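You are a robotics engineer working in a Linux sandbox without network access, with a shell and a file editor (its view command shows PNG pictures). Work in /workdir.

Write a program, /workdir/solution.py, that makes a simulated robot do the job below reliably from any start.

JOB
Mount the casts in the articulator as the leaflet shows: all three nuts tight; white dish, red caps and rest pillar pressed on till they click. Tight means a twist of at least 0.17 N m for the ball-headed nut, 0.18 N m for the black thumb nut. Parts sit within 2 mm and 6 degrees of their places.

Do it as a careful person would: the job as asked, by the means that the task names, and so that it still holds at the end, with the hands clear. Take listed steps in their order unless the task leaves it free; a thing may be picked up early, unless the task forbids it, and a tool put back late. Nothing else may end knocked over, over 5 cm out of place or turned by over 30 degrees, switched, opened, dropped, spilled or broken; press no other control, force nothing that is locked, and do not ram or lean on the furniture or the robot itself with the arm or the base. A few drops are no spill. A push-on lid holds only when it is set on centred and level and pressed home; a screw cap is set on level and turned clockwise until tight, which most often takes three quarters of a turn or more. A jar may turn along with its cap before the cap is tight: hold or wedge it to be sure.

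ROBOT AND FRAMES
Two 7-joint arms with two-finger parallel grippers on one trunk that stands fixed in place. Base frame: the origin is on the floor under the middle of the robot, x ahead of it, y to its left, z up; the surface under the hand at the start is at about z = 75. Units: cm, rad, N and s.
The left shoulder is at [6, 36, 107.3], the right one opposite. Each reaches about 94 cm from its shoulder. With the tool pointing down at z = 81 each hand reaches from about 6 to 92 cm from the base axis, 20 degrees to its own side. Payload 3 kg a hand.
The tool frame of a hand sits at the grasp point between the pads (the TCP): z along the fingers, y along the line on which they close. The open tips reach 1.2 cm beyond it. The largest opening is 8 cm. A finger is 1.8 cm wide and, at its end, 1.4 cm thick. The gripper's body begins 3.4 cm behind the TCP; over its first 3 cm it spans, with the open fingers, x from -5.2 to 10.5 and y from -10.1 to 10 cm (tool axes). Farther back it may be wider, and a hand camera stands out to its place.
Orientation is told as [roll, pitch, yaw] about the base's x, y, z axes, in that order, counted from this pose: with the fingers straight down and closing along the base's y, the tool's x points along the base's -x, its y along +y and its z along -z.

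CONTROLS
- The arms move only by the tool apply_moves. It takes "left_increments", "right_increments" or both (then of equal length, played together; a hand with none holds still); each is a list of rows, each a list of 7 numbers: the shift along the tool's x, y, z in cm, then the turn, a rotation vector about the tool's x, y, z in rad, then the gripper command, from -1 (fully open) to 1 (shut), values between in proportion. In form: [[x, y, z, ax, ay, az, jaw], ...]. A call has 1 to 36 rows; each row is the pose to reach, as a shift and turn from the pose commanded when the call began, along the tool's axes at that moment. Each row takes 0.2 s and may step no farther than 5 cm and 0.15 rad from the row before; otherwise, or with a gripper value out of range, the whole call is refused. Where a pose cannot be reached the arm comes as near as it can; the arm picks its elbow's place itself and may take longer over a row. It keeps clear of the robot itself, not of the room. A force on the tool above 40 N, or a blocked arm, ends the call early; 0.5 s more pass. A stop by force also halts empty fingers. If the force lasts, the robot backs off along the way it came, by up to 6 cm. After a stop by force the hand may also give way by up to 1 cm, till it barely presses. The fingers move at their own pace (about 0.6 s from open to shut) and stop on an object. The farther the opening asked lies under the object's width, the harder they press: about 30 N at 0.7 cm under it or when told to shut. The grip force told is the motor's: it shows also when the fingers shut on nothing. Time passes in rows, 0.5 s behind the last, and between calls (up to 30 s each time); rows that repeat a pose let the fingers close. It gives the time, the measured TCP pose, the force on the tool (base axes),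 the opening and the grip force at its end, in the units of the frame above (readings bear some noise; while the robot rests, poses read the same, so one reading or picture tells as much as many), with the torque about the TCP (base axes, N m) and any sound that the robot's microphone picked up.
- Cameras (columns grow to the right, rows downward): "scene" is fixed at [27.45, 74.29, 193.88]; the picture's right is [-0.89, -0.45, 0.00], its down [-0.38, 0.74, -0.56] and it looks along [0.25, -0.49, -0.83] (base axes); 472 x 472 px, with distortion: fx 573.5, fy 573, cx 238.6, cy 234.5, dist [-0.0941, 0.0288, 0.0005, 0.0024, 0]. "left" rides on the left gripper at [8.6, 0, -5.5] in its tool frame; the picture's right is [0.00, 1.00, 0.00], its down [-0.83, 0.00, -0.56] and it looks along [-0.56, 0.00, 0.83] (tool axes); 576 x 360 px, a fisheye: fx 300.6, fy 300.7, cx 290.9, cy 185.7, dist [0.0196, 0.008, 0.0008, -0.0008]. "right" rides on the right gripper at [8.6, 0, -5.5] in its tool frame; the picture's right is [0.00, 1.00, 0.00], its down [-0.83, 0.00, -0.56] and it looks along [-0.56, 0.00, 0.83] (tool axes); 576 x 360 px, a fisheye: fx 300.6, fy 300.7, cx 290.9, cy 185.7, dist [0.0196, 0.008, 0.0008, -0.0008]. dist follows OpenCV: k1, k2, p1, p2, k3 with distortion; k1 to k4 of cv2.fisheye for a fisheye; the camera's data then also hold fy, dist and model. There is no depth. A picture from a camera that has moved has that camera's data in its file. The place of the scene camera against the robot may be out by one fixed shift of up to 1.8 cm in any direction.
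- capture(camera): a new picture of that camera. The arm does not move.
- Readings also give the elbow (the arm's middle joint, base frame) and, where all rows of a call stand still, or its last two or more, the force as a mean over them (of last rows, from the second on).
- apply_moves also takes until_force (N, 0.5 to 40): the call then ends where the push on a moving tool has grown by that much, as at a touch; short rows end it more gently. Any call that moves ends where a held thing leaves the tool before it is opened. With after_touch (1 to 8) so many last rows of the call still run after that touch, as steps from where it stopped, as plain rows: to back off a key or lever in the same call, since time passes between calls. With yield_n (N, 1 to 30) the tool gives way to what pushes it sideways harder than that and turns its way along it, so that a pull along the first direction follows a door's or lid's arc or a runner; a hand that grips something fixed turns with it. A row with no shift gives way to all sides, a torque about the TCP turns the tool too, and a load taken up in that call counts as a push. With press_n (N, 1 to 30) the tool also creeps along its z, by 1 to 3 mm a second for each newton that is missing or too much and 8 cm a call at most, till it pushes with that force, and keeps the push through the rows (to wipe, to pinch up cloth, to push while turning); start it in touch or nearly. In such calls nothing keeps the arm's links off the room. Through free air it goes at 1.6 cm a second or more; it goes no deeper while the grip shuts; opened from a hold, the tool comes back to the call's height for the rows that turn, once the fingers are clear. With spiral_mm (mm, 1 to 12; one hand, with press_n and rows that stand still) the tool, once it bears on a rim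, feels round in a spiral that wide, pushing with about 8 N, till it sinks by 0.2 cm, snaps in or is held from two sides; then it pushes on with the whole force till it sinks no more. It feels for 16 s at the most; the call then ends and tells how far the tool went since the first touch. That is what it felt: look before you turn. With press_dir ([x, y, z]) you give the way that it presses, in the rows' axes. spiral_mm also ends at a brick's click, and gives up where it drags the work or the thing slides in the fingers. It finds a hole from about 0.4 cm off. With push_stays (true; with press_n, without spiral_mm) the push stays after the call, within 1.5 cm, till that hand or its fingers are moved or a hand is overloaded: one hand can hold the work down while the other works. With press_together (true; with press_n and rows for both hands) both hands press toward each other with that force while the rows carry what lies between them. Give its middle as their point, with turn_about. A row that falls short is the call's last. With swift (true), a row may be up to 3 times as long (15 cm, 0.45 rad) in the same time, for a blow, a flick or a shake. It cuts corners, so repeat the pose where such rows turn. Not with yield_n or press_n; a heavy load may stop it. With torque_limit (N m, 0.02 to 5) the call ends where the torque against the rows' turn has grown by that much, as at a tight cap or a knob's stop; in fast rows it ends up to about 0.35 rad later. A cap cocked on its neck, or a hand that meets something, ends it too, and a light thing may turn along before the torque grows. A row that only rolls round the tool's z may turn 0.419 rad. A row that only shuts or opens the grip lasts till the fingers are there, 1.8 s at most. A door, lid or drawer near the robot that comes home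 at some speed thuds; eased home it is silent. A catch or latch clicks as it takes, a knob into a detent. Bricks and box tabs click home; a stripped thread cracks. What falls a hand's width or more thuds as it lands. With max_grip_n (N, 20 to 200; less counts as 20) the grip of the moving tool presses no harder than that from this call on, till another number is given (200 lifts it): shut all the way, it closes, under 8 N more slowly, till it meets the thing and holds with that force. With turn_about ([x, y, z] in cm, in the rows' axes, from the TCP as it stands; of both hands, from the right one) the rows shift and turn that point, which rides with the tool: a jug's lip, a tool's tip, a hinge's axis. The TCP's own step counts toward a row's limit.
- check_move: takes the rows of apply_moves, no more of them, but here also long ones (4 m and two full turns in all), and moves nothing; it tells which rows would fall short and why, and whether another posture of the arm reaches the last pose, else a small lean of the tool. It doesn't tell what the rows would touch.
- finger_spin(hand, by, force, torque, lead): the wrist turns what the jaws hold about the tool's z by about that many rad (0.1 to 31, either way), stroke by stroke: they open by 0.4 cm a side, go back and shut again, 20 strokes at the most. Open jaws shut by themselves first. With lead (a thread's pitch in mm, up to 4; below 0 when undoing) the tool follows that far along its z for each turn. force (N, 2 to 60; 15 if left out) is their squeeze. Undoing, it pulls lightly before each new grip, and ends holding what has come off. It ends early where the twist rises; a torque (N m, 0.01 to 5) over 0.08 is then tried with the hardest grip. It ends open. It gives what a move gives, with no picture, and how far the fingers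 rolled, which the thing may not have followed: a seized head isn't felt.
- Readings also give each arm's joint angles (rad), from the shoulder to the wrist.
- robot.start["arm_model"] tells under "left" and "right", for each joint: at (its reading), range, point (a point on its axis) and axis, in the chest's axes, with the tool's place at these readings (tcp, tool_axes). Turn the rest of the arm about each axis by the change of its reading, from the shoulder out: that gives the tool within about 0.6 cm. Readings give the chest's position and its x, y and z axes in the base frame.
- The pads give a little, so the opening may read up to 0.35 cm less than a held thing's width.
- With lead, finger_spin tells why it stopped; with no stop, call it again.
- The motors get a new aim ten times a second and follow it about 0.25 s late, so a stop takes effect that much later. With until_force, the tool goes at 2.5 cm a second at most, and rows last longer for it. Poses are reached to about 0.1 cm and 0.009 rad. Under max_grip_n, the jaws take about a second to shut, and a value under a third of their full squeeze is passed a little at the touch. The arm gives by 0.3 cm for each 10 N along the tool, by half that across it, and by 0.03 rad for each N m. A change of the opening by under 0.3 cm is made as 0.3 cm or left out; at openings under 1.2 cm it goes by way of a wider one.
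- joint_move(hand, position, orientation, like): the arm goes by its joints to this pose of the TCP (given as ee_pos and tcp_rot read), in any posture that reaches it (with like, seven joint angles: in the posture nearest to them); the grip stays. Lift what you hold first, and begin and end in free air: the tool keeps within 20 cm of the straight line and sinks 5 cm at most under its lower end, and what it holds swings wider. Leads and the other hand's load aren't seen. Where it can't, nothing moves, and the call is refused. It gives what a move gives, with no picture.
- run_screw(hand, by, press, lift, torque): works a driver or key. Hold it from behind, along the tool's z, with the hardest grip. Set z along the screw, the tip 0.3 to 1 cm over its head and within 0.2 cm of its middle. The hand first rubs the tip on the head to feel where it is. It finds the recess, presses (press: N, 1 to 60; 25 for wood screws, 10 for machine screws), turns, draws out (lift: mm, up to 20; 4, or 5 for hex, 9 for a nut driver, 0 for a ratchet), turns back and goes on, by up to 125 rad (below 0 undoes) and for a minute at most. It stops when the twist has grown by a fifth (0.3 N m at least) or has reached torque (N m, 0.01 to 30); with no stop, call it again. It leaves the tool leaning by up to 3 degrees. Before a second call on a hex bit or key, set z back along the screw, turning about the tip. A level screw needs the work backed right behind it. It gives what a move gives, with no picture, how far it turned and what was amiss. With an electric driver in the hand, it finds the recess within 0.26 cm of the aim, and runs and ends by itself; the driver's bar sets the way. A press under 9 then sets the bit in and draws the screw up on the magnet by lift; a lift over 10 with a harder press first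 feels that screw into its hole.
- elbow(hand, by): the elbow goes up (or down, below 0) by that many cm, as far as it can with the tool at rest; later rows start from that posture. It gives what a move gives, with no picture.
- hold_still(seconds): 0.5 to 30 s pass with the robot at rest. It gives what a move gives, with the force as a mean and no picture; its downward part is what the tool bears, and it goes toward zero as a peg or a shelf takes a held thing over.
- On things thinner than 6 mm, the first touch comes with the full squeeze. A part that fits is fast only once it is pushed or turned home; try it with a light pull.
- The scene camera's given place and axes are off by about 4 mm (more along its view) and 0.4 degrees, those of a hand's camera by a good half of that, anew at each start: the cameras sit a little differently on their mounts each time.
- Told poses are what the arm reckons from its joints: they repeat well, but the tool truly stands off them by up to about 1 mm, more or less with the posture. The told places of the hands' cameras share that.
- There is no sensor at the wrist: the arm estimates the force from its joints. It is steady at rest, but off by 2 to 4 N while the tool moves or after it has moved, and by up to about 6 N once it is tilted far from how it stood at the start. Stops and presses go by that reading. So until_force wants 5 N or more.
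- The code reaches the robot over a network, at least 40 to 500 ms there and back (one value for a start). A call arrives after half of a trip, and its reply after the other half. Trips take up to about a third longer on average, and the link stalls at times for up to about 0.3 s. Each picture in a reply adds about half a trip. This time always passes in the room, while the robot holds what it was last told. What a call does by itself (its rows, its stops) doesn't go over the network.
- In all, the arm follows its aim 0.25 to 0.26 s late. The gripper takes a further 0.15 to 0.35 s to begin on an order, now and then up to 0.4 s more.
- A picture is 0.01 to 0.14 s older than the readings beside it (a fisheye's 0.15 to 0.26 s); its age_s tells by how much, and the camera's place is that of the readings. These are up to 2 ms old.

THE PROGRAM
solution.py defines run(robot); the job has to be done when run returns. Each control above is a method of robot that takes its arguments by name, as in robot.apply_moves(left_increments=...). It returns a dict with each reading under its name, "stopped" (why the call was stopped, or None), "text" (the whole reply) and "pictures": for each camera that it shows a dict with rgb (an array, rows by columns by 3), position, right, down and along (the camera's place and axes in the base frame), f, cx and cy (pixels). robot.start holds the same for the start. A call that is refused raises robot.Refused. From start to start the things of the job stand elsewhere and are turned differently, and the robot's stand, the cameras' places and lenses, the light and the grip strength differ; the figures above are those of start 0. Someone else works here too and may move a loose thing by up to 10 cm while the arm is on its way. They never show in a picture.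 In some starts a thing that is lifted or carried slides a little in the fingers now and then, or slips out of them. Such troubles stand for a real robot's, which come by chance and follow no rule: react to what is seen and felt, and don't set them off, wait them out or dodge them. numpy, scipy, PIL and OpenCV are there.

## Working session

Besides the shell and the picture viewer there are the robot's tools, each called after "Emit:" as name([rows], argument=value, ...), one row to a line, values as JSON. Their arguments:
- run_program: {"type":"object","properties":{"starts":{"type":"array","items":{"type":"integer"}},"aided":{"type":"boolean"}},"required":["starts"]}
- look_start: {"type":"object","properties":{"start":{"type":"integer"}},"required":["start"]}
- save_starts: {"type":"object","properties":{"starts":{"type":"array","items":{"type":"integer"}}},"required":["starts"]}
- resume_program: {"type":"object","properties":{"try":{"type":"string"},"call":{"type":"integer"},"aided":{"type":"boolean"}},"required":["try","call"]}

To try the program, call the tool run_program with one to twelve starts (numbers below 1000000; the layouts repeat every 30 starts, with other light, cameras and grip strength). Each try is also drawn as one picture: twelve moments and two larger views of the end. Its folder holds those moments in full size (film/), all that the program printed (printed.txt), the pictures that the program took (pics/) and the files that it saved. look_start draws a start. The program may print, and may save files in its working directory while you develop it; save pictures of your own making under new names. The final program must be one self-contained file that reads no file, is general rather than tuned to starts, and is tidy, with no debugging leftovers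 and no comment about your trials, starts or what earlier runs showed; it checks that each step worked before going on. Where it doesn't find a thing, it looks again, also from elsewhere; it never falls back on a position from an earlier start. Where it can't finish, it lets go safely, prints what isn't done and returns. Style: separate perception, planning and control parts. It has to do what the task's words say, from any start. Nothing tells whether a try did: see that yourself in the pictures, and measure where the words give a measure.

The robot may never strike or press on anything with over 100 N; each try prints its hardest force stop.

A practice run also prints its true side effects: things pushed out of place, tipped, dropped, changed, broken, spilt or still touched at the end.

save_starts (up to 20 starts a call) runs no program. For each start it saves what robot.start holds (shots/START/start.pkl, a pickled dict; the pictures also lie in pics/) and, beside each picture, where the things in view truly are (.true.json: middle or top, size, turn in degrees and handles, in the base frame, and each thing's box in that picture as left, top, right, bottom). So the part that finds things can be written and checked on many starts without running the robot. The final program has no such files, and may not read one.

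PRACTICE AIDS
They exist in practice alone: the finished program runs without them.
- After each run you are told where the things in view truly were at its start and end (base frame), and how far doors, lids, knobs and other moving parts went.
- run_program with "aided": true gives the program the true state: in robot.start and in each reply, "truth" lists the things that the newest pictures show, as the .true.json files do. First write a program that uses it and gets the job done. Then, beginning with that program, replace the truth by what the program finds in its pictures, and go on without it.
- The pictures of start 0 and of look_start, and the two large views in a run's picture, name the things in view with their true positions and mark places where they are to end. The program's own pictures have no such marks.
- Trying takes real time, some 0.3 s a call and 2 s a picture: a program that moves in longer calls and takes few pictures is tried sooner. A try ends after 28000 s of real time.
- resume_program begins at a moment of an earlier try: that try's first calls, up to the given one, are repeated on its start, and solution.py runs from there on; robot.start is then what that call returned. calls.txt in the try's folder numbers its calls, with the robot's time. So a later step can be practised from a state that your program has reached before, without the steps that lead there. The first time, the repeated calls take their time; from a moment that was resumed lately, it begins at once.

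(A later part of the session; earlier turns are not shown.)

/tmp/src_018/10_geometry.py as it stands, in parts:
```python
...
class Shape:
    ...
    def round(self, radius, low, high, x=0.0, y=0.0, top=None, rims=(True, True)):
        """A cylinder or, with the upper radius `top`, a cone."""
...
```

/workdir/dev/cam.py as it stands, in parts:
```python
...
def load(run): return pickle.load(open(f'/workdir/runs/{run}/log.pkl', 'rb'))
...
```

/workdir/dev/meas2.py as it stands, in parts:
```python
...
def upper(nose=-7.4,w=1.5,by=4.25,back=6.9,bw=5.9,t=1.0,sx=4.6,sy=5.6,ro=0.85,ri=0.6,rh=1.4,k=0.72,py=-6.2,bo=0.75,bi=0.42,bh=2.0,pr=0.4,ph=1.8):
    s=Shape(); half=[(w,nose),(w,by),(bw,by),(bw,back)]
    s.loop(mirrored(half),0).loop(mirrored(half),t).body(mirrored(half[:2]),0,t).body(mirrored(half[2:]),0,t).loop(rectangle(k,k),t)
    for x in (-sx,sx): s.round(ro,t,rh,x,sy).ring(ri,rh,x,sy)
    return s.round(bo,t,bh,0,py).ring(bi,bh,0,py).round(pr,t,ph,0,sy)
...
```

View /workdir/runs/027_start160/film.png

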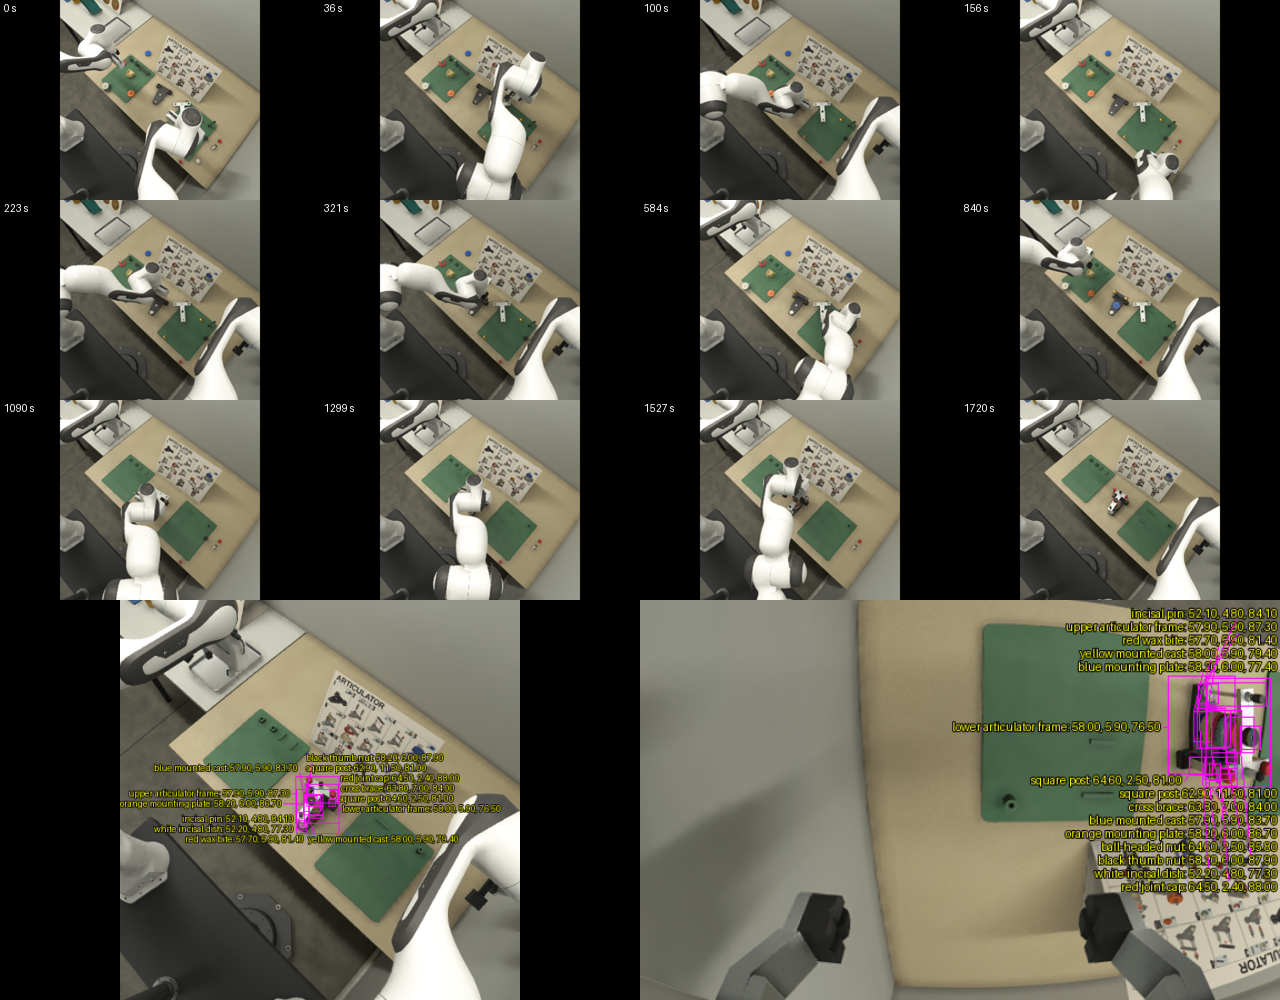

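```bash
cd /workdir; d=runs/027_start160; python3 - <<'E'
import glob,json
d='runs/027_start160'
L=[l.split() for l in open(d+'/calls.txt')]
caps=[l for l in L if l[3]=='capture']
pics=sorted(glob.glob(d+'/pics/*.json'),key=lambda p:int(p.split('/')[-1].split('_')[0]))[3:]
print(len(caps),len(pics))
pm={int(c[0]):p for c,p in zip(caps,pics)}
prev=0
for l in L:
    n=int(l[0]); t=float(l[1])
    if n>=444:
        s=''
        if n in pm: j=json.load(open(pm[n])); s=f"{pm[n].split('/')[-1]} {j['position']} {j['along']}"
        print(n,t,round(t-prev,1),l[3],s)
    prev=t
E
```

```text
145 145
444 1353.7 1.6 apply_moves 
445 1355.4 1.7 apply_moves 
446 1355.9 0.5 capture 498_right.json [66.73, 6.81, 99.36] [-0.5646, -0.0588, -0.8233]
447 1362.1 6.2 apply_moves 
448 1362.5 0.4 capture 500_right.json [38.93, -38.69, 87.27] [0.1478, 0.5444, -0.8257]
449 1366.3 3.8 apply_moves 
450 1366.7 0.4 capture 502_right.json [47.67, -35.2, 87.28] [-0.4861, 0.2865, -0.8255]
451 1374.4 7.7 apply_moves 
452 1376.4 2.0 joint_move 
453 1378.8 2.4 apply_moves 
454 1379.2 0.4 capture 507_right.json [49.39, -38.03, 79.37] [-0.7032, 0.5636, -0.4334]
455 1381.3 2.1 apply_moves 
456 1382.6 1.3 apply_moves 
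457 1384.2 1.6 apply_moves 
458 1386.1 1.9 apply_moves 
459 1387.5 1.4 apply_moves 
460 1389.1 1.6 apply_moves 
461 1390.9 1.8 joint_move 
462 1395.8 4.9 apply_moves 
463 1400.4 4.6 apply_moves 
464 1403.0 2.6 apply_moves 
465 1404.9 1.9 apply_moves 
466 1406.6 1.7 apply_moves 
467 1416.3 9.7 apply_moves 
468 1416.7 0.4 capture 521_right.json [39.27, -38.91, 87.09] [0.1433, 0.5507, -0.8224]
469 1420.5 3.8 apply_moves 
470 1421.0 0.5 capture 523_right.json [47.92, -35.15, 87.15] [-0.4863, 0.28, -0.8277]
471 1431.3 10.3 apply_moves 
472 1431.7 0.4 capture 525_right.json [42.1, -32.2, 89.15] [0.0101, -0.2508, -0.968]
473 1433.6 1.9 apply_moves 
474 1434.9 1.3 apply_moves 
475 1436.5 1.6 apply_moves 
476 1438.2 1.7 apply_moves 
477 1439.6 1.4 apply_moves 
478 1441.1 1.5 apply_moves 
479 1443.1 2.0 joint_move 
480 1444.9 1.8 joint_move 
481 1448.8 3.9 apply_moves 
482 1451.2 2.4 apply_moves 
483 1452.9 1.7 apply_moves 
484 1454.7 1.8 apply_moves 
485 1462.9 8.2 apply_moves 
486 1463.4 0.5 capture 540_right.json [43.65, -14.25, 88.31] [0.5439, 0.1469, -0.8262]
487 1467.2 3.8 apply_moves 
488 1467.6 0.4 capture 542_right.json [51.13, -19.97, 88.29] [-0.0029, 0.5651, -0.825]
489 1473.2 5.6 apply_moves 
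490 1474.9 1.7 joint_move 
491 1476.6 1.7 joint_move 
492 1479.7 3.1 apply_moves 
493 1480.2 0.5 capture 547_right.json [52.2, -13.31, 90.63] [0.0941, -0.1669, -0.9815]
494 1482.1 1.9 apply_moves 
495 1483.5 1.4 apply_moves 
496 1485.4 1.9 apply_moves 
497 1487.4 2.0 apply_moves 
498 1488.7 1.3 apply_moves 
499 1490.5 1.8 apply_moves 
500 1492.4 1.9 joint_move 
501 1495.8 3.4 apply_moves 
502 1498.1 2.3 apply_moves 
503 1500.1 2.0 apply_moves 
504 1501.8 1.7 apply_moves 
505 1506.5 4.7 apply_moves 
506 1506.9 0.4 capture 560_right.json [49.22, -18.23, 87.98] [0.1421, 0.5449, -0.8265]
507 1510.7 3.8 apply_moves 
508 1511.1 0.4 capture 562_right.json [43.42, -10.83, 87.99] [0.5572, 0.0056, -0.8304]
509 1514.3 3.2 apply_moves 
510 1514.8 0.5 capture 564_right.json [42.62, -10.46, 85.18] [0.5654, -0.0309, -0.8243]
511 1516.6 1.8 apply_moves 
512 1518.0 1.4 apply_moves 
513 1519.7 1.7 apply_moves 
514 1521.7 2.0 apply_moves 
515 1523.0 1.3 apply_moves 
516 1527.3 4.3 apply_moves 
517 1527.8 0.5 capture 572_right.json [54.27, 9.66, 98.63] [0.5548, 0.1124, -0.8244]
518 1529.8 2.0 apply_moves 
519 1530.2 0.4 capture 574_right.json [54.46, 10.14, 95.37] [0.5733, 0.0942, -0.8139]
520 1532.2 2.0 apply_moves 
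521 1533.5 1.3 apply_moves 
522 1535.9 2.4 apply_moves 
523 1538.4 2.5 apply_moves 
524 1541.0 2.6 apply_moves 
525 1542.8 1.8 apply_moves 
526 1544.1 1.3 apply_moves 
527 1544.5 0.4 capture 582_right.json [54.52, 10.13, 97.75] [0.5766, 0.0997, -0.8109]
528 1552.0 7.5 apply_moves 
529 1552.5 0.5 capture 584_right.json [64.98, -49.12, 87.16] [0.2842, 0.4882, -0.8251]
530 1556.3 3.8 apply_moves 
531 1556.7 0.4 capture 586_right.json [74.35, -47.9, 87.19] [-0.3966, 0.396, -0.8282]
532 1560.6 3.9 apply_moves 
533 1561.0 0.4 capture 588_right.json [69.37, -50.97, 84.5] [-0.0284, 0.5604, -0.8277]
534 1562.9 1.9 apply_moves 
535 1564.2 1.3 apply_moves 
536 1566.0 1.8 apply_moves 
537 1567.9 1.9 apply_moves 
538 1569.3 1.4 apply_moves 
539 1574.7 5.4 apply_moves 
540 1575.1 0.4 capture 595_right.json [56.06, 0.78, 98.73] [0.5517, 0.1019, -0.8278]
541 1577.2 2.1 apply_moves 
542 1577.7 0.5 capture 597_right.json [56.06, 0.84, 95.52] [0.5674, 0.1057, -0.8166]
543 1579.7 2.0 apply_moves 
544 1581.0 1.3 apply_moves 
545 1583.3 2.3 apply_moves 
546 1585.9 2.6 apply_moves 
547 1588.8 2.9 apply_moves 
548 1590.5 1.7 apply_moves 
549 1591.9 1.4 apply_moves 
550 1592.3 0.4 capture 605_right.json [56.16, 0.82, 97.78] [0.5703, 0.113, -0.8136]
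551 1599.3 7.0 apply_moves 
552 1599.7 0.4 capture 607_right.json [62.83, -50.07, 87.8] [0.0048, 0.5653, -0.8248]
553 1601.8 2.1 apply_moves 
554 1605.5 3.7 apply_moves 
555 1605.9 0.4 capture 610_right.json [70.87, -44.0, 87.77] [-0.5444, 0.1471, -0.8258]
556 1609.2 3.3 apply_moves 
557 1610.7 1.5 joint_move 
558 1612.8 2.1 apply_moves 
559 1613.3 0.5 capture 615_right.json [74.2, -43.65, 79.44] [-0.8903, 0.1372, -0.4342]
560 1615.1 1.8 apply_moves 
561 1616.4 1.3 apply_moves 
562 1618.2 1.8 apply_moves 
563 1620.1 1.9 apply_moves 
564 1621.5 1.4 apply_moves 
565 1626.6 5.1 apply_moves 
566 1629.1 2.5 apply_moves 
567 1630.8 1.7 apply_moves 
568 1632.6 1.8 apply_moves 
569 1635.1 2.5 apply_moves 
570 1636.8 1.7 joint_move 
571 1638.5 1.7 joint_move 
572 1640.2 1.7 joint_move 
573 1642.0 1.8 joint_move 
574 1648.3 6.3 apply_moves 
575 1648.8 0.5 capture 631_right.json [55.24, -25.07, 89.83] [0.5422, -0.1454, -0.8276]
576 1652.6 3.8 apply_moves 
577 1653.0 0.4 capture 633_right.json [59.06, -34.28, 89.75] [0.2884, 0.4863, -0.8248]
578 1656.0 3.0 apply_moves 
579 1656.4 0.4 capture 635_right.json [56.62, -32.77, 87.67] [0.4205, 0.3782, -0.8247]
580 1658.5 2.1 apply_moves 
581 1659.8 1.3 apply_moves 
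582 1662.0 2.2 apply_moves 
583 1663.7 1.7 apply_moves 
584 1665.0 1.3 apply_moves 
585 1669.6 4.6 apply_moves 
586 1670.1 0.5 capture 642_right.json [55.06, 5.38, 100.7] [0.5553, 0.1015, -0.8255]
587 1672.0 1.9 apply_moves 
588 1672.5 0.5 capture 644_right.json [55.2, 5.47, 97.5] [0.5583, 0.105, -0.823]
589 1674.3 1.8 apply_moves 
590 1675.7 1.4 apply_moves 
591 1678.2 2.5 apply_moves 
592 1680.8 2.6 apply_moves 
593 1683.3 2.5 apply_moves 
594 1686.1 2.8 apply_moves 
595 1687.9 1.8 apply_moves 
596 1689.2 1.3 apply_moves 
597 1689.7 0.5 capture 653_right.json [56.32, 5.51, 100.97] [0.492, 0.0954, -0.8654]
598 1694.0 4.3 apply_moves 
599 1694.4 0.4 capture 656_right.json [53.58, -3.56, 99.21] [-0.1048, 0.5496, -0.8288]
600 1696.3 1.9 apply_moves 
601 1697.9 1.6 apply_moves 
602 1699.8 1.9 apply_moves 
603 1701.6 1.8 apply_moves 
604 1703.1 1.5 apply_moves 
605 1707.1 4.0 apply_moves 
606 1708.7 1.6 apply_moves 
607 1710.6 1.9 apply_moves 
608 1712.5 1.9 apply_moves 
609 1714.1 1.6 apply_moves 
610 1719.7 5.6 apply_moves 
```

```bash
cd /workdir; ls src; wc -l src/*; cat src/90_job*
```

```text
00_head.py
10_geometry.py
20_parts.py
30_camera.py
35_desk.py
40_finder.py
50_kinematics.py
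55_plan.py
60_arm.py
70_lookout.py
80_handler.py
90_job.py
    15 src/00_head.py
   285 src/10_geometry.py
   271 src/20_parts.py
   276 src/30_camera.py
   167 src/35_desk.py
   380 src/40_finder.py
   253 src/50_kinematics.py
   388 src/55_plan.py
   181 src/60_arm.py
   159 src/70_lookout.py
   308 src/80_handler.py
   210 src/90_job.py
  2893 total


# =============================================================================
# The job
# =============================================================================

class Job:
    """Goes through the leaflet, and tries again where a step goes wrong."""

    ATTEMPTS = 8

    def __init__(self, robot):
        self.refused = robot.Refused
        self.arms = [Arm(robot, 'left'), Arm(robot, 'right')]
        self.lookout = Lookout(self.arms)
        self.scene = self.handler = self.fastener = self.fitting = None
        self.shunned = []       # grasps that have failed on a part as it lies now

    def persist(self, action, *arguments):
        """Carries the action out, starting it afresh after each setback."""
        self.shunned = []
        for arm in self.arms:
            arm.balks = 0
        for _ in range(self.ATTEMPTS):
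            try:
                return action(*arguments)
            except (Setback, self.refused) as setback:
                reason = str(setback)
                print(f'Trying again: {reason}.')
                self.free_hands()
                self.park([arm for arm in self.arms if arm.balks])
        raise Failure(reason)

    def free_hands(self):
        """Puts back what is still held."""
        handler = self.handler
        if handler and handler.load:
            try:
                handler.put_back()
            except (Setback, self.refused):
                handler.give_up_load()

    def park(self, arms):
        for arm in arms:
            try:
                arm.park(self.scene and obstacles_of(self.scene))
            except (Setback, self.refused) as setback:
                print(f'The {arm.name} arm is not parked: {setback}.')

    def take(self, part, plan, clearing=True):
        """Looks at the part and picks it up for the move that `plan` asks of a planner. Returns that move."""
        def move_of(arms):
            return plan(Planner(arms, self.scene, part, self.shunned))

        if part.rating < TRUSTED:
            self.lookout.search(part)
        move = move_of(self.arms)
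        for _ in range(2):
            arm = move.arm if move else self.arms[int(part.middle[1] < 0)]
            pictures = self.lookout.inspect(arm, part, part.pose @ move.grasp if move else arm.pose)
            move = move_of([arm]) or move_of(self.arms)
            if move and move.arm is arm:
                self.shunned.append((arm.name, (part.pose @ move.grasp)[:3, :3]))
                self.handler.pick(part, move, pictures)
                self.shunned.pop()
                return move
        if clearing:
            self.make_room(part, plan)
        raise Setback(f'the hands had no room to move the {part.kind.name}')

    def make_room(self, part, plan):
        """Moves away the loose part that shuts this one in, or else pushes this one into the open."""
        blocker = part_that_blocks(self.arms, self.scene, part, plan)
        shove = None if blocker or part.in_holder else shove_for(self.arms, self.scene, part)
        if blocker:
            self.move_aside(blocker, clearing=False)
        elif shove:
            self.handler.shove(part, shove)

    def move_aside(self, part, clearing=True):
        self.stop_over(self.take(part, Planner.stopover, clearing))

    def stop_over(self, move):
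        self.handler.set_down(move.target @ move.grasp, move.settled)
        self.shunned = []

    def start(self):
        self.lookout.survey()
        self.scene = self.lookout.scene
        self.handler, self.fastener = Handler(self.lookout), Fastener(self.scene)

    def set_up(self):
        """Step 1: the lower frame stands where both arms reach it, with room around it."""
        scene = self.scene
        if scene.frame.rating < TRUSTED:
            self.lookout.search(scene.frame)
        site = scene.site = choose_site(self.arms, scene)
        for _ in scene.loose:
            part = part_in_the_way(self.arms, scene)
            if part is None:
                break
            self.move_aside(part)
        if site is not scene.frame.pose:
            move = self.take(scene.frame, lambda planner: planner.direct(site))
            self.handler.set_down(move.target @ move.grasp, site)
        for arm in sorted(self.arms, key=lambda arm: arm.parked):
            self.lookout.calibrate(arm)
        if gap_between(scene.frame.pose, site)[0] > 2.5:
            raise Setback('the lower frame does not stand where it should')

    def fetch(self, step):
        """Takes up a part for the step, by way of the desk where it has to be turned upright or handed over."""
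        scene = self.scene
        parts = [part for part in scene.loose if part.kind is step.kind]
        part = min(parts, key=lambda part: (part.rating < TRUSTED, np.linalg.norm(part.middle - scene.frame.middle)))
        for stops in range(6):
            scene.site = scene.frame.pose
            place = shifted(scene.site @ scene.place_of(step), -PRESS_GIVE * step.clicks * UP)
            move = self.take(part, lambda planner: planner.toward(place, step.twist > 0, stops))
            if move.settled is None:
                return
            self.stop_over(move)
        raise Setback(f'the {step.kind.name} could not be turned upright')

    def put_in(self, step):
        self.fetch(step)
        self.fitting = self.handler.insert(step)
        try:
            if step.twist:
                self.fastener.start_thread(self.fitting)
            elif step.clicks:
                self.fastener.press_home(self.fitting)
        finally:
            self.handler.let_go()

    def mount(self, step):
        """Puts the step's part in, makes it fast and checks it."""
        scene, fastener = self.scene, self.fastener
        if scene.frame.rating < TRUSTED:
            self.lookout.relocate()
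        if not self.fitting:
            self.put_in(step)
        fitting = self.fitting
        if step.twist:
            fastener.screw_down(fitting)
        elif step.clicks and not fitting.fast:
            fastener.poke_home(fitting)
        fit = self.lookout.measure_mounted(fitting.arm, step, fitting.part, fitting.place)
        if not self.is_done(fitting, fit):
            self.prepare_retry(fitting, fit)
            raise Setback(f'the {step.kind.name} is not home')
        if step.kind is THUMB_NUT and not fitting.squared:
            fastener.square_plate(fitting)
            return self.mount(step)
        measured = blend(fitting.place, fit.pose, 0.5 * sits_right(step.kind, fit, fitting.place))
        scene.mount(fitting.part, squared(measured, step.place[2]))
        self.fitting = None

    @staticmethod
    def is_done(fitting, fit):
        step, right = fitting.step, sits_right(fitting.step.kind, fit, fitting.place)
        if step.twist:
            return fitting.fast and (right or fit.score < FITTING)
        return fitting.fast if step.clicks else right

    def prepare_retry(self, fitting, fit):
        """A nut that sits on its thread stays there to be turned on; any other part is to be taken up again."""
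        step = fitting.step
        aside, height = offset_from(step.kind, fit, fitting.place)
        if not (step.twist and fit.score > FITTING and aside < 0.5):
            fitting.part.pose, self.fitting = self.scene.frame.pose @ fit.pose, None
        elif height > step.entry - 0.15:
            self.fastener.restart_thread(fitting)

    def plumb_pin(self):
        """Pressing on the hinge rocks the upper frame, which leaves the pin askew or throws it out."""
        scene, step = self.scene, next(step for step in LEAFLET if step.kind is PIN)
        if scene.loose:
            self.mount(step)
        arm = min(self.arms, key=lambda arm: arm.parked)
        above = self.fastener.across(arm, np.add(step.place, 16 * UP), np.pi / 2)
        if not self.lookout.track([self.lookout.look_from(arm, above)], scene.seat_of(step)):
            self.lookout.relocate()
            raise Setback('the articulator was not where it had been')
        if not self.fastener.plumb(arm, step):
            scene.unmount(PIN)
            raise Setback('the pin is not in its guide')

    def work(self):
        self.persist(self.start)
        self.persist(self.set_up)
        for step in LEAFLET:
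            self.persist(self.mount, step)
        self.persist(self.plumb_pin)

    def withdraw(self):
        self.free_hands()
        self.park(self.arms)


def run(robot):
    job = Job(robot)
    try:
        job.work()
        print('The casts are mounted.')
    except Failure as failure:
        left = [each.kind.name for each in (job.scene.loose if job.scene else LEAFLET)]
        print(f'Stopped: {failure}. Not done: {", ".join(left) or "setting the pin plumb"}.')
    finally:
        job.withdraw()
```

```bash
cd /workdir; python3 - <<'E'
import glob,json
d='runs/027_start160'
L=[l.split() for l in open(d+'/calls.txt')]
caps=[l for l in L if l[3]=='capture']
pics=sorted(glob.glob(d+'/pics/*.json'),key=lambda p:int(p.split('/')[-1].split('_')[0]))[3:]
pm={int(c[0]):p for c,p in zip(caps,pics)}
prev=0; row=''
for l in L:
    n=int(l[0]); t=float(l[1])
    if 150<=n<446:
        if n in pm:
            j=json.load(open(pm[n])); print(row); row=''; print('   ',n,t,pm[n].split('/')[-1],j['position'],[round(x,1) for x in j['along']])
        else: row+=f"{n}:{t-prev:.1f}{'' if l[3]=='apply_moves' else l[3][0].upper()} "
    prev=t
E
```

```text
150:1.9 151:1.3 152:2.4 153:1.9 154:2.0 155:1.3 156:3.0 
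    157 351.2 188_left.json [49.76, -6.09, 89.23] [-0.3, -0.5, -0.8]
158:3.7 
    159 355.4 190_left.json [53.6, -15.12, 89.14] [-0.5, 0.1, -0.8]
160:5.0 
    161 360.8 193_left.json [54.48, -11.36, 89.29] [-0.3, -0.5, -0.8]
162:3.8 
    163 365.0 195_left.json [58.27, -20.42, 89.28] [-0.5, 0.1, -0.8]
164:3.3 
    165 368.7 197_left.json [58.12, -22.24, 86.76] [-0.5, 0.3, -0.8]
166:1.9 167:1.4 168:2.3 169:2.0 170:1.3 171:8.3 
    172 386.3 205_left.json [56.39, 6.09, 96.07] [0.4, 0.4, -0.8]
173:1.9 
    174 388.7 207_left.json [56.46, 6.14, 92.81] [0.4, 0.4, -0.8]
175:1.8 176:1.4 177:2.1 178:1.6 179:7.3 180:2.4 181:2.0 182:6.8 183:1.5 184:1.4 185:41.9F 186:6.1 187:42.6F 188:6.2 189:39.0F 190:1.5 191:1.8 
    192 556.5 229_left.json [63.11, 20.19, 96.48] [-0.0, -0.6, -0.8]
193:5.6 194:4.8 
    195 567.4 232_right.json [66.09, -18.19, 89.11] [0.4, -0.4, -0.8]
196:4.4 
    197 572.2 234_right.json [66.0, -29.62, 89.12] [0.4, 0.4, -0.8]
198:3.5 
    199 576.1 236_right.json [67.54, -31.33, 86.68] [0.3, 0.5, -0.8]
200:1.9 201:1.4 202:2.3 203:2.0 204:1.3 205:4.4 
    206 589.8 244_right.json [72.75, -0.5, 95.83] [-0.5, 0.2, -0.8]
207:2.3 
    208 592.5 246_right.json [72.81, -0.36, 92.6] [-0.6, 0.2, -0.8]
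209:1.9 210:1.4 211:2.0 212:1.6 213:6.1 214:2.4 215:2.0 216:6.6 217:1.5 218:1.4 219:42.6F 220:6.1 221:42.7F 222:6.2 223:39.0F 224:1.6 225:1.7 
    226 759.7 268_right.json [57.61, -2.56, 96.37] [0.5, 0.3, -0.8]
227:6.5 228:5.0 
    229 771.6 271_left.json [80.52, 31.76, 85.84] [0.4, 0.7, -0.7]
230:3.4 
    231 775.5 273_left.json [76.91, 41.74, 87.98] [0.8, -0.0, -0.7]
232:2.9 
    233 778.8 275_left.json [76.49, 40.41, 82.23] [0.8, 0.1, -0.7]
234:1.8 235:1.4 236:1.7 237:2.0 238:1.3 239:2.2 240:1.5 241:2.0 242:1.5 243:4.0 
    244 798.7 287_left.json [73.46, 38.29, 88.39] [0.5, -0.1, -0.8]
245:3.8 
    246 802.9 289_left.json [81.64, 44.56, 88.44] [0.0, -0.6, -0.8]
247:4.1 
    248 807.5 291_left.json [79.82, 46.91, 82.26] [0.2, -0.7, -0.7]
249:1.9 250:1.3 251:1.8 252:2.5 253:1.3 254:5.5 
    255 822.2 298_left.json [49.26, 1.55, 88.96] [0.7, 0.3, -0.7]
256:2.4 
    257 825.0 300_left.json [49.12, 1.63, 82.77] [0.7, 0.3, -0.6]
258:1.9 259:1.4 260:2.5 261:1.9 262:1.8 
    263 834.9 306_left.json [49.14, 1.68, 85.59] [0.7, 0.3, -0.6]
264:5.1 
    265 840.5 308_left.json [59.88, 47.03, 91.53] [0.1, -0.5, -0.8]
266:3.8 
    267 844.7 311_left.json [53.05, 37.85, 91.62] [0.6, -0.0, -0.8]
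268:3.5 
    269 848.6 313_left.json [54.3, 37.71, 86.34] [0.7, 0.0, -0.7]
270:2.1 271:1.4 272:2.3 273:2.2 274:1.3 275:4.7 
    276 863.0 320_left.json [49.67, 4.57, 90.34] [0.7, 0.1, -0.7]
277:2.3 
    278 865.7 322_left.json [49.39, 4.44, 85.2] [0.7, 0.1, -0.7]
279:1.9 280:1.4 281:2.3 282:2.4 283:1.8 
    284 875.9 328_left.json [49.42, 4.34, 89.07] [0.7, 0.1, -0.7]
285:5.2 
    286 881.6 330_left.json [56.36, 51.91, 90.07] [0.5, -0.1, -0.8]
287:3.8 
    288 885.8 333_left.json [60.62, 41.61, 90.07] [0.3, 0.5, -0.8]
289:4.0 
    290 890.2 335_left.json [60.24, 43.37, 83.74] [0.4, 0.5, -0.7]
291:2.0 292:1.3 293:1.8 294:2.1 295:1.4 296:5.6 
    297 904.9 342_left.json [49.78, 4.51, 91.05] [0.7, 0.1, -0.7]
298:2.0 
    299 907.4 344_left.json [49.92, 4.54, 88.07] [0.7, 0.1, -0.7]
300:1.9 301:1.4 302:2.6 303:2.0 304:1.7 
    305 917.4 350_left.json [50.01, 4.58, 90.62] [0.7, 0.1, -0.7]
306:5.8 
    307 923.6 352_left.json [38.15, 51.9, 91.84] [0.3, -0.5, -0.8]
308:3.8 
    309 927.9 354_left.json [49.8, 50.54, 91.88] [-0.4, -0.4, -0.8]
310:4.3 
    311 932.7 357_left.json [51.55, 45.72, 87.73] [-0.6, -0.1, -0.8]
312:1.9 313:1.3 314:2.0 315:2.4 316:1.4 317:4.8 
    318 946.9 364_left.json [59.03, 15.93, 93.22] [-0.1, -0.8, -0.7]
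319:2.1 
    320 949.4 366_left.json [59.11, 15.98, 90.15] [-0.1, -0.8, -0.7]
321:1.9 322:1.4 323:2.3 324:2.8 325:1.8 
    326 960.0 372_left.json [59.21, 15.96, 92.98] [-0.1, -0.8, -0.7]
327:3.8 
    328 964.2 374_left.json [59.71, 30.46, 90.04] [-0.5, -0.3, -0.8]
329:3.8 
    330 968.4 376_left.json [49.92, 34.4, 90.08] [0.1, -0.5, -0.8]
331:3.1 
    332 972.0 378_left.json [50.08, 34.41, 86.73] [0.1, -0.5, -0.8]
333:1.9 334:1.4 335:2.3 336:2.5 337:1.3 338:3.8 
    339 985.6 386_left.json [49.97, 4.66, 96.72] [0.6, 0.1, -0.8]
340:2.2 
    341 988.3 388_left.json [49.89, 4.64, 93.59] [0.6, 0.1, -0.8]
342:1.9 343:1.4 344:2.9 345:1.9 346:2.0 
    347 998.8 394_left.json [49.94, 4.64, 97.97] [0.6, 0.1, -0.8]
348:6.0 349:4.8 
    350 1010.0 397_right.json [70.14, -22.53, 95.44] [-0.1, 0.5, -0.8]
351:3.9 
    352 1014.3 399_right.json [56.42, -16.82, 95.51] [0.5, 0.3, -0.8]
353:5.0 
    354 1019.7 401_right.json [62.2, -13.92, 87.71] [0.4, 0.3, -0.9]
355:1.9 356:1.3 357:2.4 358:1.9 359:1.4 360:3.9 
    361 1032.9 408_right.json [51.77, 4.82, 99.28] [0.5, 0.1, -0.8]
362:2.0 
    363 1035.3 411_right.json [51.77, 4.77, 96.12] [0.6, 0.1, -0.8]
364:2.0 365:1.3 366:3.8 367:2.4 368:1.7 
    369 1047.0 417_right.json [51.64, 4.78, 97.87] [0.5, 0.1, -0.8]
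370:5.4 
    371 1052.9 419_right.json [64.42, -30.49, 97.78] [0.6, 0.0, -0.8]
372:3.8 
    373 1057.1 421_right.json [70.28, -38.29, 97.81] [0.1, 0.5, -0.8]
374:4.0 
    375 1061.5 423_right.json [64.28, -33.09, 96.28] [0.5, 0.2, -0.8]
376:1.9 377:1.4 378:1.9 379:2.0 380:1.7 381:5.0 
    382 1075.9 430_right.json [43.65, 3.19, 109.85] [0.5, 0.1, -0.8]
383:2.1 
    384 1078.4 432_right.json [43.72, 3.17, 106.84] [0.5, 0.1, -0.8]
385:2.1 386:1.4 387:7.6 388:2.0 389:1.7 
    390 1093.7 439_right.json [43.66, 3.17, 100.31] [0.5, 0.1, -0.8]
391:6.1 
    392 1100.2 441_right.json [57.05, -37.96, 88.23] [0.5, 0.3, -0.8]
393:3.8 
    394 1104.4 443_right.json [58.18, -28.42, 88.08] [0.4, -0.4, -0.8]
395:3.6 396:1.9J 397:5.8 
    398 1116.1 447_right.json [68.38, -41.31, 85.13] [-0.3, 0.5, -0.8]
399:1.9 400:1.3 401:1.8 402:1.9 403:1.4 404:5.0 
    405 1129.8 454_right.json [66.76, 5.28, 98.67] [-0.6, 0.0, -0.8]
406:2.1 
    407 1132.3 456_right.json [66.81, 5.39, 95.54] [-0.6, 0.0, -0.8]
408:2.0 409:1.4 410:2.1 411:1.6 412:6.1 413:2.2 414:1.7 415:6.8 416:1.6 417:1.3 418:43.2F 419:6.2 420:43.1F 421:6.1 422:1.4 423:40.2F 424:1.7 425:1.8 
    426 1303.2 478_right.json [50.34, 2.49, 99.31] [0.5, 0.2, -0.8]
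```

```bash
cd /workdir; cat src/60_arm.py; cat src/70_lookout.py
```

```text
# =============================================================================
# Control: one arm
# =============================================================================

class Setback(Exception):
    """A step did not go as planned; it may be tried again after a new look."""


class Failure(Exception):
    """The job can't be finished."""


class Arm:
    """One arm with its gripper and camera. Poses are those of the tool in the base frame."""

    def __init__(self, robot, name):
        self.robot, self.name = robot, name
        self.kinematics = Kinematics(robot.start, name)
        self.side = self.kinematics.side
        self.camera = Camera()
        self.jaw, self.parked, self.clicked = -1.0, False, False
        self.balks = 0              # how often it has fallen short in the present step
        self.reply = robot.start
        self.aim = self.pose        # the pose last commanded, from which rows are counted
        self.mount = inverse(self.pose) @ Picture(robot.start['pictures'][name], self.pose, self.opening, self.camera).told

    def _reading(self, key):
        return self.reply[f'{self.name}_{key}']

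    @property
    def pose(self):
        return pose_at(self._reading('ee_pos'), Rotation.from_euler('xyz', self._reading('tcp_rot')).as_matrix() @ DOWN)

    @property
    def yaw(self):
        return yaw_of(self.pose[:3, :3] @ DOWN.T)

    @property
    def opening(self):
        return self._reading('gripper_width')

    @property
    def grip_force(self):
        return self._reading('finger_force')

    @property
    def joints(self):
        return np.array(self._reading('joint angles'))

    def call(self, control, **arguments):
        self.reply = getattr(self.robot, control)(**arguments)
        self.aim, self.parked = self.pose, False
        self.clicked |= any(sound in str(self.reply.get('heard')) for sound in ('snap', 'click'))
        return self.reply

    def rows(self, poses, **options):
        """Runs through the poses, one a row. Returns why it stopped early, if it did."""
        rows = [[*map(float, local[:3, 3]), *map(float, turn_of(local)), float(self.jaw)]
                for local in (inverse(self.aim) @ pose for pose in poses)]
        stopped = self.call('apply_moves', **{f'{self.name}_increments': rows}, **options)['stopped']
        distance, angle = gap_between(self.pose, poses[-1])
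        if not stopped and 'press_n' not in options and distance < 0.25 and angle < 0.03:
            self.aim = blend(poses[-1], self.pose, 0.35)
        return stopped

    def follow(self, goals, step=4.0, spin=0.14, rest=0, **options):
        """Goes in straight lines through the goals. Returns why it stopped early, if it did."""
        shortfalls = 0
        while True:
            poses, last = [], self.aim
            for goal in goals:
                distance, angle = gap_between(last, goal)
                count = int(np.ceil(max(distance / step, angle / spin) - 1e-3))
                poses += [blend(last, goal, (k + 1) / count) for k in range(count)]
                last = goal
            poses += [last] * max(rest, 1 - len(poses))
            batch, goals = poses[:36], poses[36:]
            stopped = self.rows(batch, **options)
            if stopped:
                return stopped
            distance, angle = gap_between(self.pose, batch[-1])
            if distance > 0.5 or angle > 0.04:
                shortfalls, goals = shortfalls + 1, goals or [last]
            if not goals:
                return None
            if shortfalls == 3:
                self.balks += 1
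                return 'it fell short'

    def go(self, goals, **options):
        stopped = self.follow(goals, **options)
        if stopped:
            raise Setback(f'the {self.name} arm stopped on its way ({stopped})')

    def travel(self, goal, obstacles, load=None):
        """Goes to the goal over whatever stands between, first swinging the elbow to where it will keep clear."""
        opening = self.opening if load else max(self.opening, 4 * (1 - self.jaw))
        if not load and abs(self.joints[4]) > 2.1:
            self.unflip()

        def way():
            return route(self.kinematics, self.pose, self.joints[6], goal, obstacles, opening, load)
        poses = way()
        for _ in range(2):
            if not better_posture(self.kinematics, self.joints, poses, obstacles):
                break
            lift = next((h for h in range(8) if obstacles.admit(shifted(self.pose, UP * h), opening, 2.0, load)), 8)
            self.go([shifted(self.pose, UP * lift)], rest=1)
            self.swing_elbow(better_posture(self.kinematics, self.joints, way(), obstacles))
            poses = way()
        self.go(poses, rest=1)

    def unflip(self):
        """Takes a wrist that has flipped over back to its usual posture, high over the desk."""
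        position, pitch = [55.0, 20.0 * self.side, 106.0], 0.25
        self.follow([pose_at(place, self.pose[:3, :3]) for place in ([*self.pose[:2, 3], position[2]], position)], rest=1)
        usual = self.kinematics.posture(tool_pose(position, 0, pitch))
        self.call('joint_move', hand=self.name, position=position, orientation=[0.0, pitch, 0.0], like=usual.tolist())

    def swing_elbow(self, postures):
        """Goes through the postures, as far as the robot allows, with the tool where it is."""
        here = {'position': self._reading('ee_pos'), 'orientation': self._reading('tcp_rot')}
        with suppress(self.robot.Refused):
            for posture in postures:
                self.call('joint_move', hand=self.name, like=posture.tolist(), **here)

    def rise(self, lift):
        self.follow([raised(self.pose, lift)], step=2.0, rest=1)

    def park(self, obstacles=None):
        """Goes up on the arm's own side, out of the other's way."""
        if not self.parked:
            rest = tool_pose([62, 42 if self.side > 0 else -38, 120], 0, 0.25)
            self.aim_jaws(8.0)
            self.travel(rest, obstacles) if obstacles else self.go([rest], rest=1)
            self.parked = True

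    def settle(self, goal):
        """Goes to the goal through free air, and takes out what an earlier push has left of an error."""
        self.go(sweep_to(self.kinematics, self.pose, self.joints[6], goal)[1:], rest=1)
        for _ in range(2):
            if gap_between(self.pose, goal)[0] > 0.08:
                self.aim = self.pose
                self.go([goal], rest=1)

    def hover(self, goal):
        """Comes down on the goal from a little higher, taking out what the arm lags on the way."""
        for lift in (0.25, 0.0):
            self.aim = self.pose
            self.go([shifted(goal, UP * lift)], step=1.5, rest=1)
        self.aim = self.pose

    def lower(self, goal, step=0.2, force=8):
        """Goes gently toward the goal. Returns whether it touched something on the way."""
        stopped = self.follow([goal], step=step, until_force=force)
        return stopped is not None

    def press(self, force, poses=None, **options):
        """Pushes straight down with this force, standing still or going through the poses."""
        down = -self.aim[2, :3]
        return self.rows(poses or [self.aim] * 7, press_n=force, press_dir=down.tolist(), **options)

    def spin(self, angle, squeeze, torque, pitch):
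        """Turns what lies between the fingers clockwise, stroke by stroke. Returns why it stopped early, if it did."""
        stopped = self.call('finger_spin', hand=self.name, by=angle, force=squeeze, torque=torque, lead=10 * pitch)['stopped']
        self.aim_jaws(self.opening)
        return stopped

    def aim_jaws(self, opening):
        """Sets the opening that the fingers take up with the next rows."""
        self.jaw = float(np.clip(1 - opening / 4, -1, 1))

    def set_jaws(self, opening, **options):
        self.aim_jaws(opening)
        return self.rows([self.aim] * 3, **options)

    def picture(self):
        reply = self.robot.capture(camera=self.name)
        return Picture(reply['pictures'][self.name], self.pose, self.opening, self.camera)


# =============================================================================
# Control: looking
# =============================================================================

class Lookout:
    """Takes the pictures that keep the scene true."""

    SWEEPS = ((0.0, ((39, 34), (55, 34), (70, 34), (70, 11), (55, 11), (39, 11))),
              (0.7, ((44, 36), (60, 36), (74, 30), (62, 16), (58, -2), (42, 8))),
              (-0.7, ((36, 38), (52, 38), (68, 38), (68, 20), (52, 20), (36, 20))))

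    def __init__(self, arms):
        self.arms, self.scene = arms, None

    def park(self, but=None):
        for arm in self.arms:
            if arm is not but and not arm.parked:
                arm.park(self.scene and obstacles_of(self.scene))

    def look_from(self, arm, pose):
        self.park(but=arm)
        arm.aim_jaws(8.0)
        arm.travel(pose, obstacles_of(self.scene))
        return arm.picture()

    def sweep(self, number):
        """Pictures of the whole desk from high above; each number gives other views."""
        yaw, places = self.SWEEPS[number]
        pictures = []
        for arm in self.arms:
            self.park(but=arm if self.scene else None)
            for x, y in places:
                pose = tool_pose([x, arm.side * y, 106], arm.side * yaw, 0.25)
                arm.aim_jaws(8.0)
                arm.travel(pose, obstacles_of(self.scene)) if self.scene else arm.follow([pose], rest=1)
                pictures.append(arm.picture())
        return pictures

    def survey(self):
        """Finds the desk, the lower frame and as many of the parts as show."""
        pictures = []
        for number in range(len(self.SWEEPS)):
            pictures += self.sweep(number)
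            for arm in self.arms:
                own = [picture for picture in pictures if picture.camera is arm.camera]
                learn_table_tone(own)
                calibrate_on_fingers(own[-1])
            self.scene = find_scene(pictures) or self.scene
            if self.scene and min(part.rating for part in self.scene.others()) > TRUSTED:
                break
        if not self.scene or self.scene.frame.rating < TRUSTED:
            raise Failure('the lower frame was not found')

    def finder(self, pictures, part, near=True):
        known = [other for other in self.scene.others(part) if other.rating > TRUSTED]
        return Finder(pictures, self.scene.desk, known, part.middle if near else None)

    def find_near(self, pictures, part):
        """The best candidate for the part about where it was, or None."""
        if not pictures:
            return None
        finder = self.finder(pictures, part)
        found = finder.find(part.kind, part.pose)
        return found if found.rating >= TRUSTED else finder.find(part.kind, part.pose, thorough=True)

    def search(self, part):
        """Looks over the whole desk for a part that is not where it was. A doubtful find is left to the close look."""
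        pictures = []
        for number in range(len(self.SWEEPS)):
            pictures += self.sweep(number)
            found = self.finder(pictures, part, near=False).find(part.kind, thorough=True)
            if part.update(found):
                return
        if found is None or found.rating < 0.3 * TRUSTED:
            raise Failure(f'the {part.kind.name} was not found')
        part.pose = found.pose

    def relocate(self):
        """Looks from high above for an articulator that is not where it was."""
        frame = self.scene.frame
        for number in range(len(self.SWEEPS)):
            pictures = self.sweep(number)
            if self.track([pictures[k] for k in best_views(pictures, LOWER.shape, frame.pose, 4)]):
                frame.rating = 1.0
                return
        raise Failure('the articulator was not found')

    def inspect(self, arm, part, last):
        """Measures a loose part from close by, ending with the tool turned much like `last`. Returns the pictures."""
        farther = 0.0
        for _ in range(4):
            expected = part.middle
            pictures = [self.look_from(arm, pose) for pose in viewpoints(arm, self.scene, part, last, farther)]
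            found = self.find_near(pictures, part)
            seen = part.update(found)
            if seen and not farther and np.linalg.norm(part.middle - expected) < 3:
                return pictures
            if farther and not seen:
                if found is None or found.rating < 0.6 * TRUSTED:
                    break
                part.pose = found.pose
            farther = 0.0 if seen or farther else 13.0
        part.rating = 0.0
        raise Setback(f'the {part.kind.name} is not where it was')

    def recheck(self, arm, part, pictures):
        """A last look before the fingers come down."""
        pictures = pictures + [arm.picture()]
        now = self.finder(pictures[-1:], part).judge(part.kind, part.pose, 0.03)
        if now.rating < 0.6 * TRUSTED or np.linalg.norm(now.middle - part.middle) > 0.5:
            raise Setback(f'the {part.kind.name} has moved')
        finder = self.finder(pictures, part)
        closer = finder.levelled(finder.judge(part.kind, part.pose, 0.05))
        if closer.rating > TRUSTED:
            part.pose = closer.pose

    def track(self, pictures, seat=None):
        """Takes the articulator's pose, and that of one mounted part in it, from the pictures. Returns whether they show it."""
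        scene = self.scene
        fit = fit_articulator(scene, pictures, scene.frame.pose)
        if fit.score < FITTING:
            fit = find_articulator(scene, pictures)
        if fit.score < FITTING:
            return False
        scene.frame.pose = fit.pose
        if seat:
            fit = fit_seat(scene, seat, pictures)
            if fit.score > FITTING:
                seat.pose = squared(inverse(scene.frame.pose) @ fit.pose, seat.pose[2, 3])
        return True

    def calibrate(self, arm):
        """Learns how the arm's camera sits, from three views of the bare lower frame."""
        frame = self.scene.frame
        pictures = [self.look_from(arm, tool_pose(frame.middle + 12 * UP, arm.side * yaw * DEG)) for yaw in (-85, -15, 55)]
        if not self.track(pictures):
            frame.rating = 0.0
            raise Setback('the lower frame is not where it was')
        sights = [(picture, LOWER.shape, False) for picture in pictures] + [(pictures[1], finger_marks(8.0), True)]
        calibrate(arm.camera, sights, FINE, frame.pose)
        self.track(pictures)

    def measure_mounted(self, arm, step, part, place):
        """The fit of a part that should sit at this place of the articulator, in the lower frame's axes.

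        A doubtful first look, from where the hand stands, is followed by two from the sides.
        """
        scene, pictures = self.scene, [arm.picture()]
        for again in (False, True):
            part.pose = scene.frame.pose @ place
            if again:
                pictures = [self.look_from(arm, pose) for pose in viewpoints(arm, scene, part, arm.pose)[::-1]] or pictures
            self.track([picture.masked(*part.blocker) for picture in pictures])
            fit = fit_mounted(scene, step, place, pictures)
            if sits_right(step.kind, fit, place):
                break
        return fit
```

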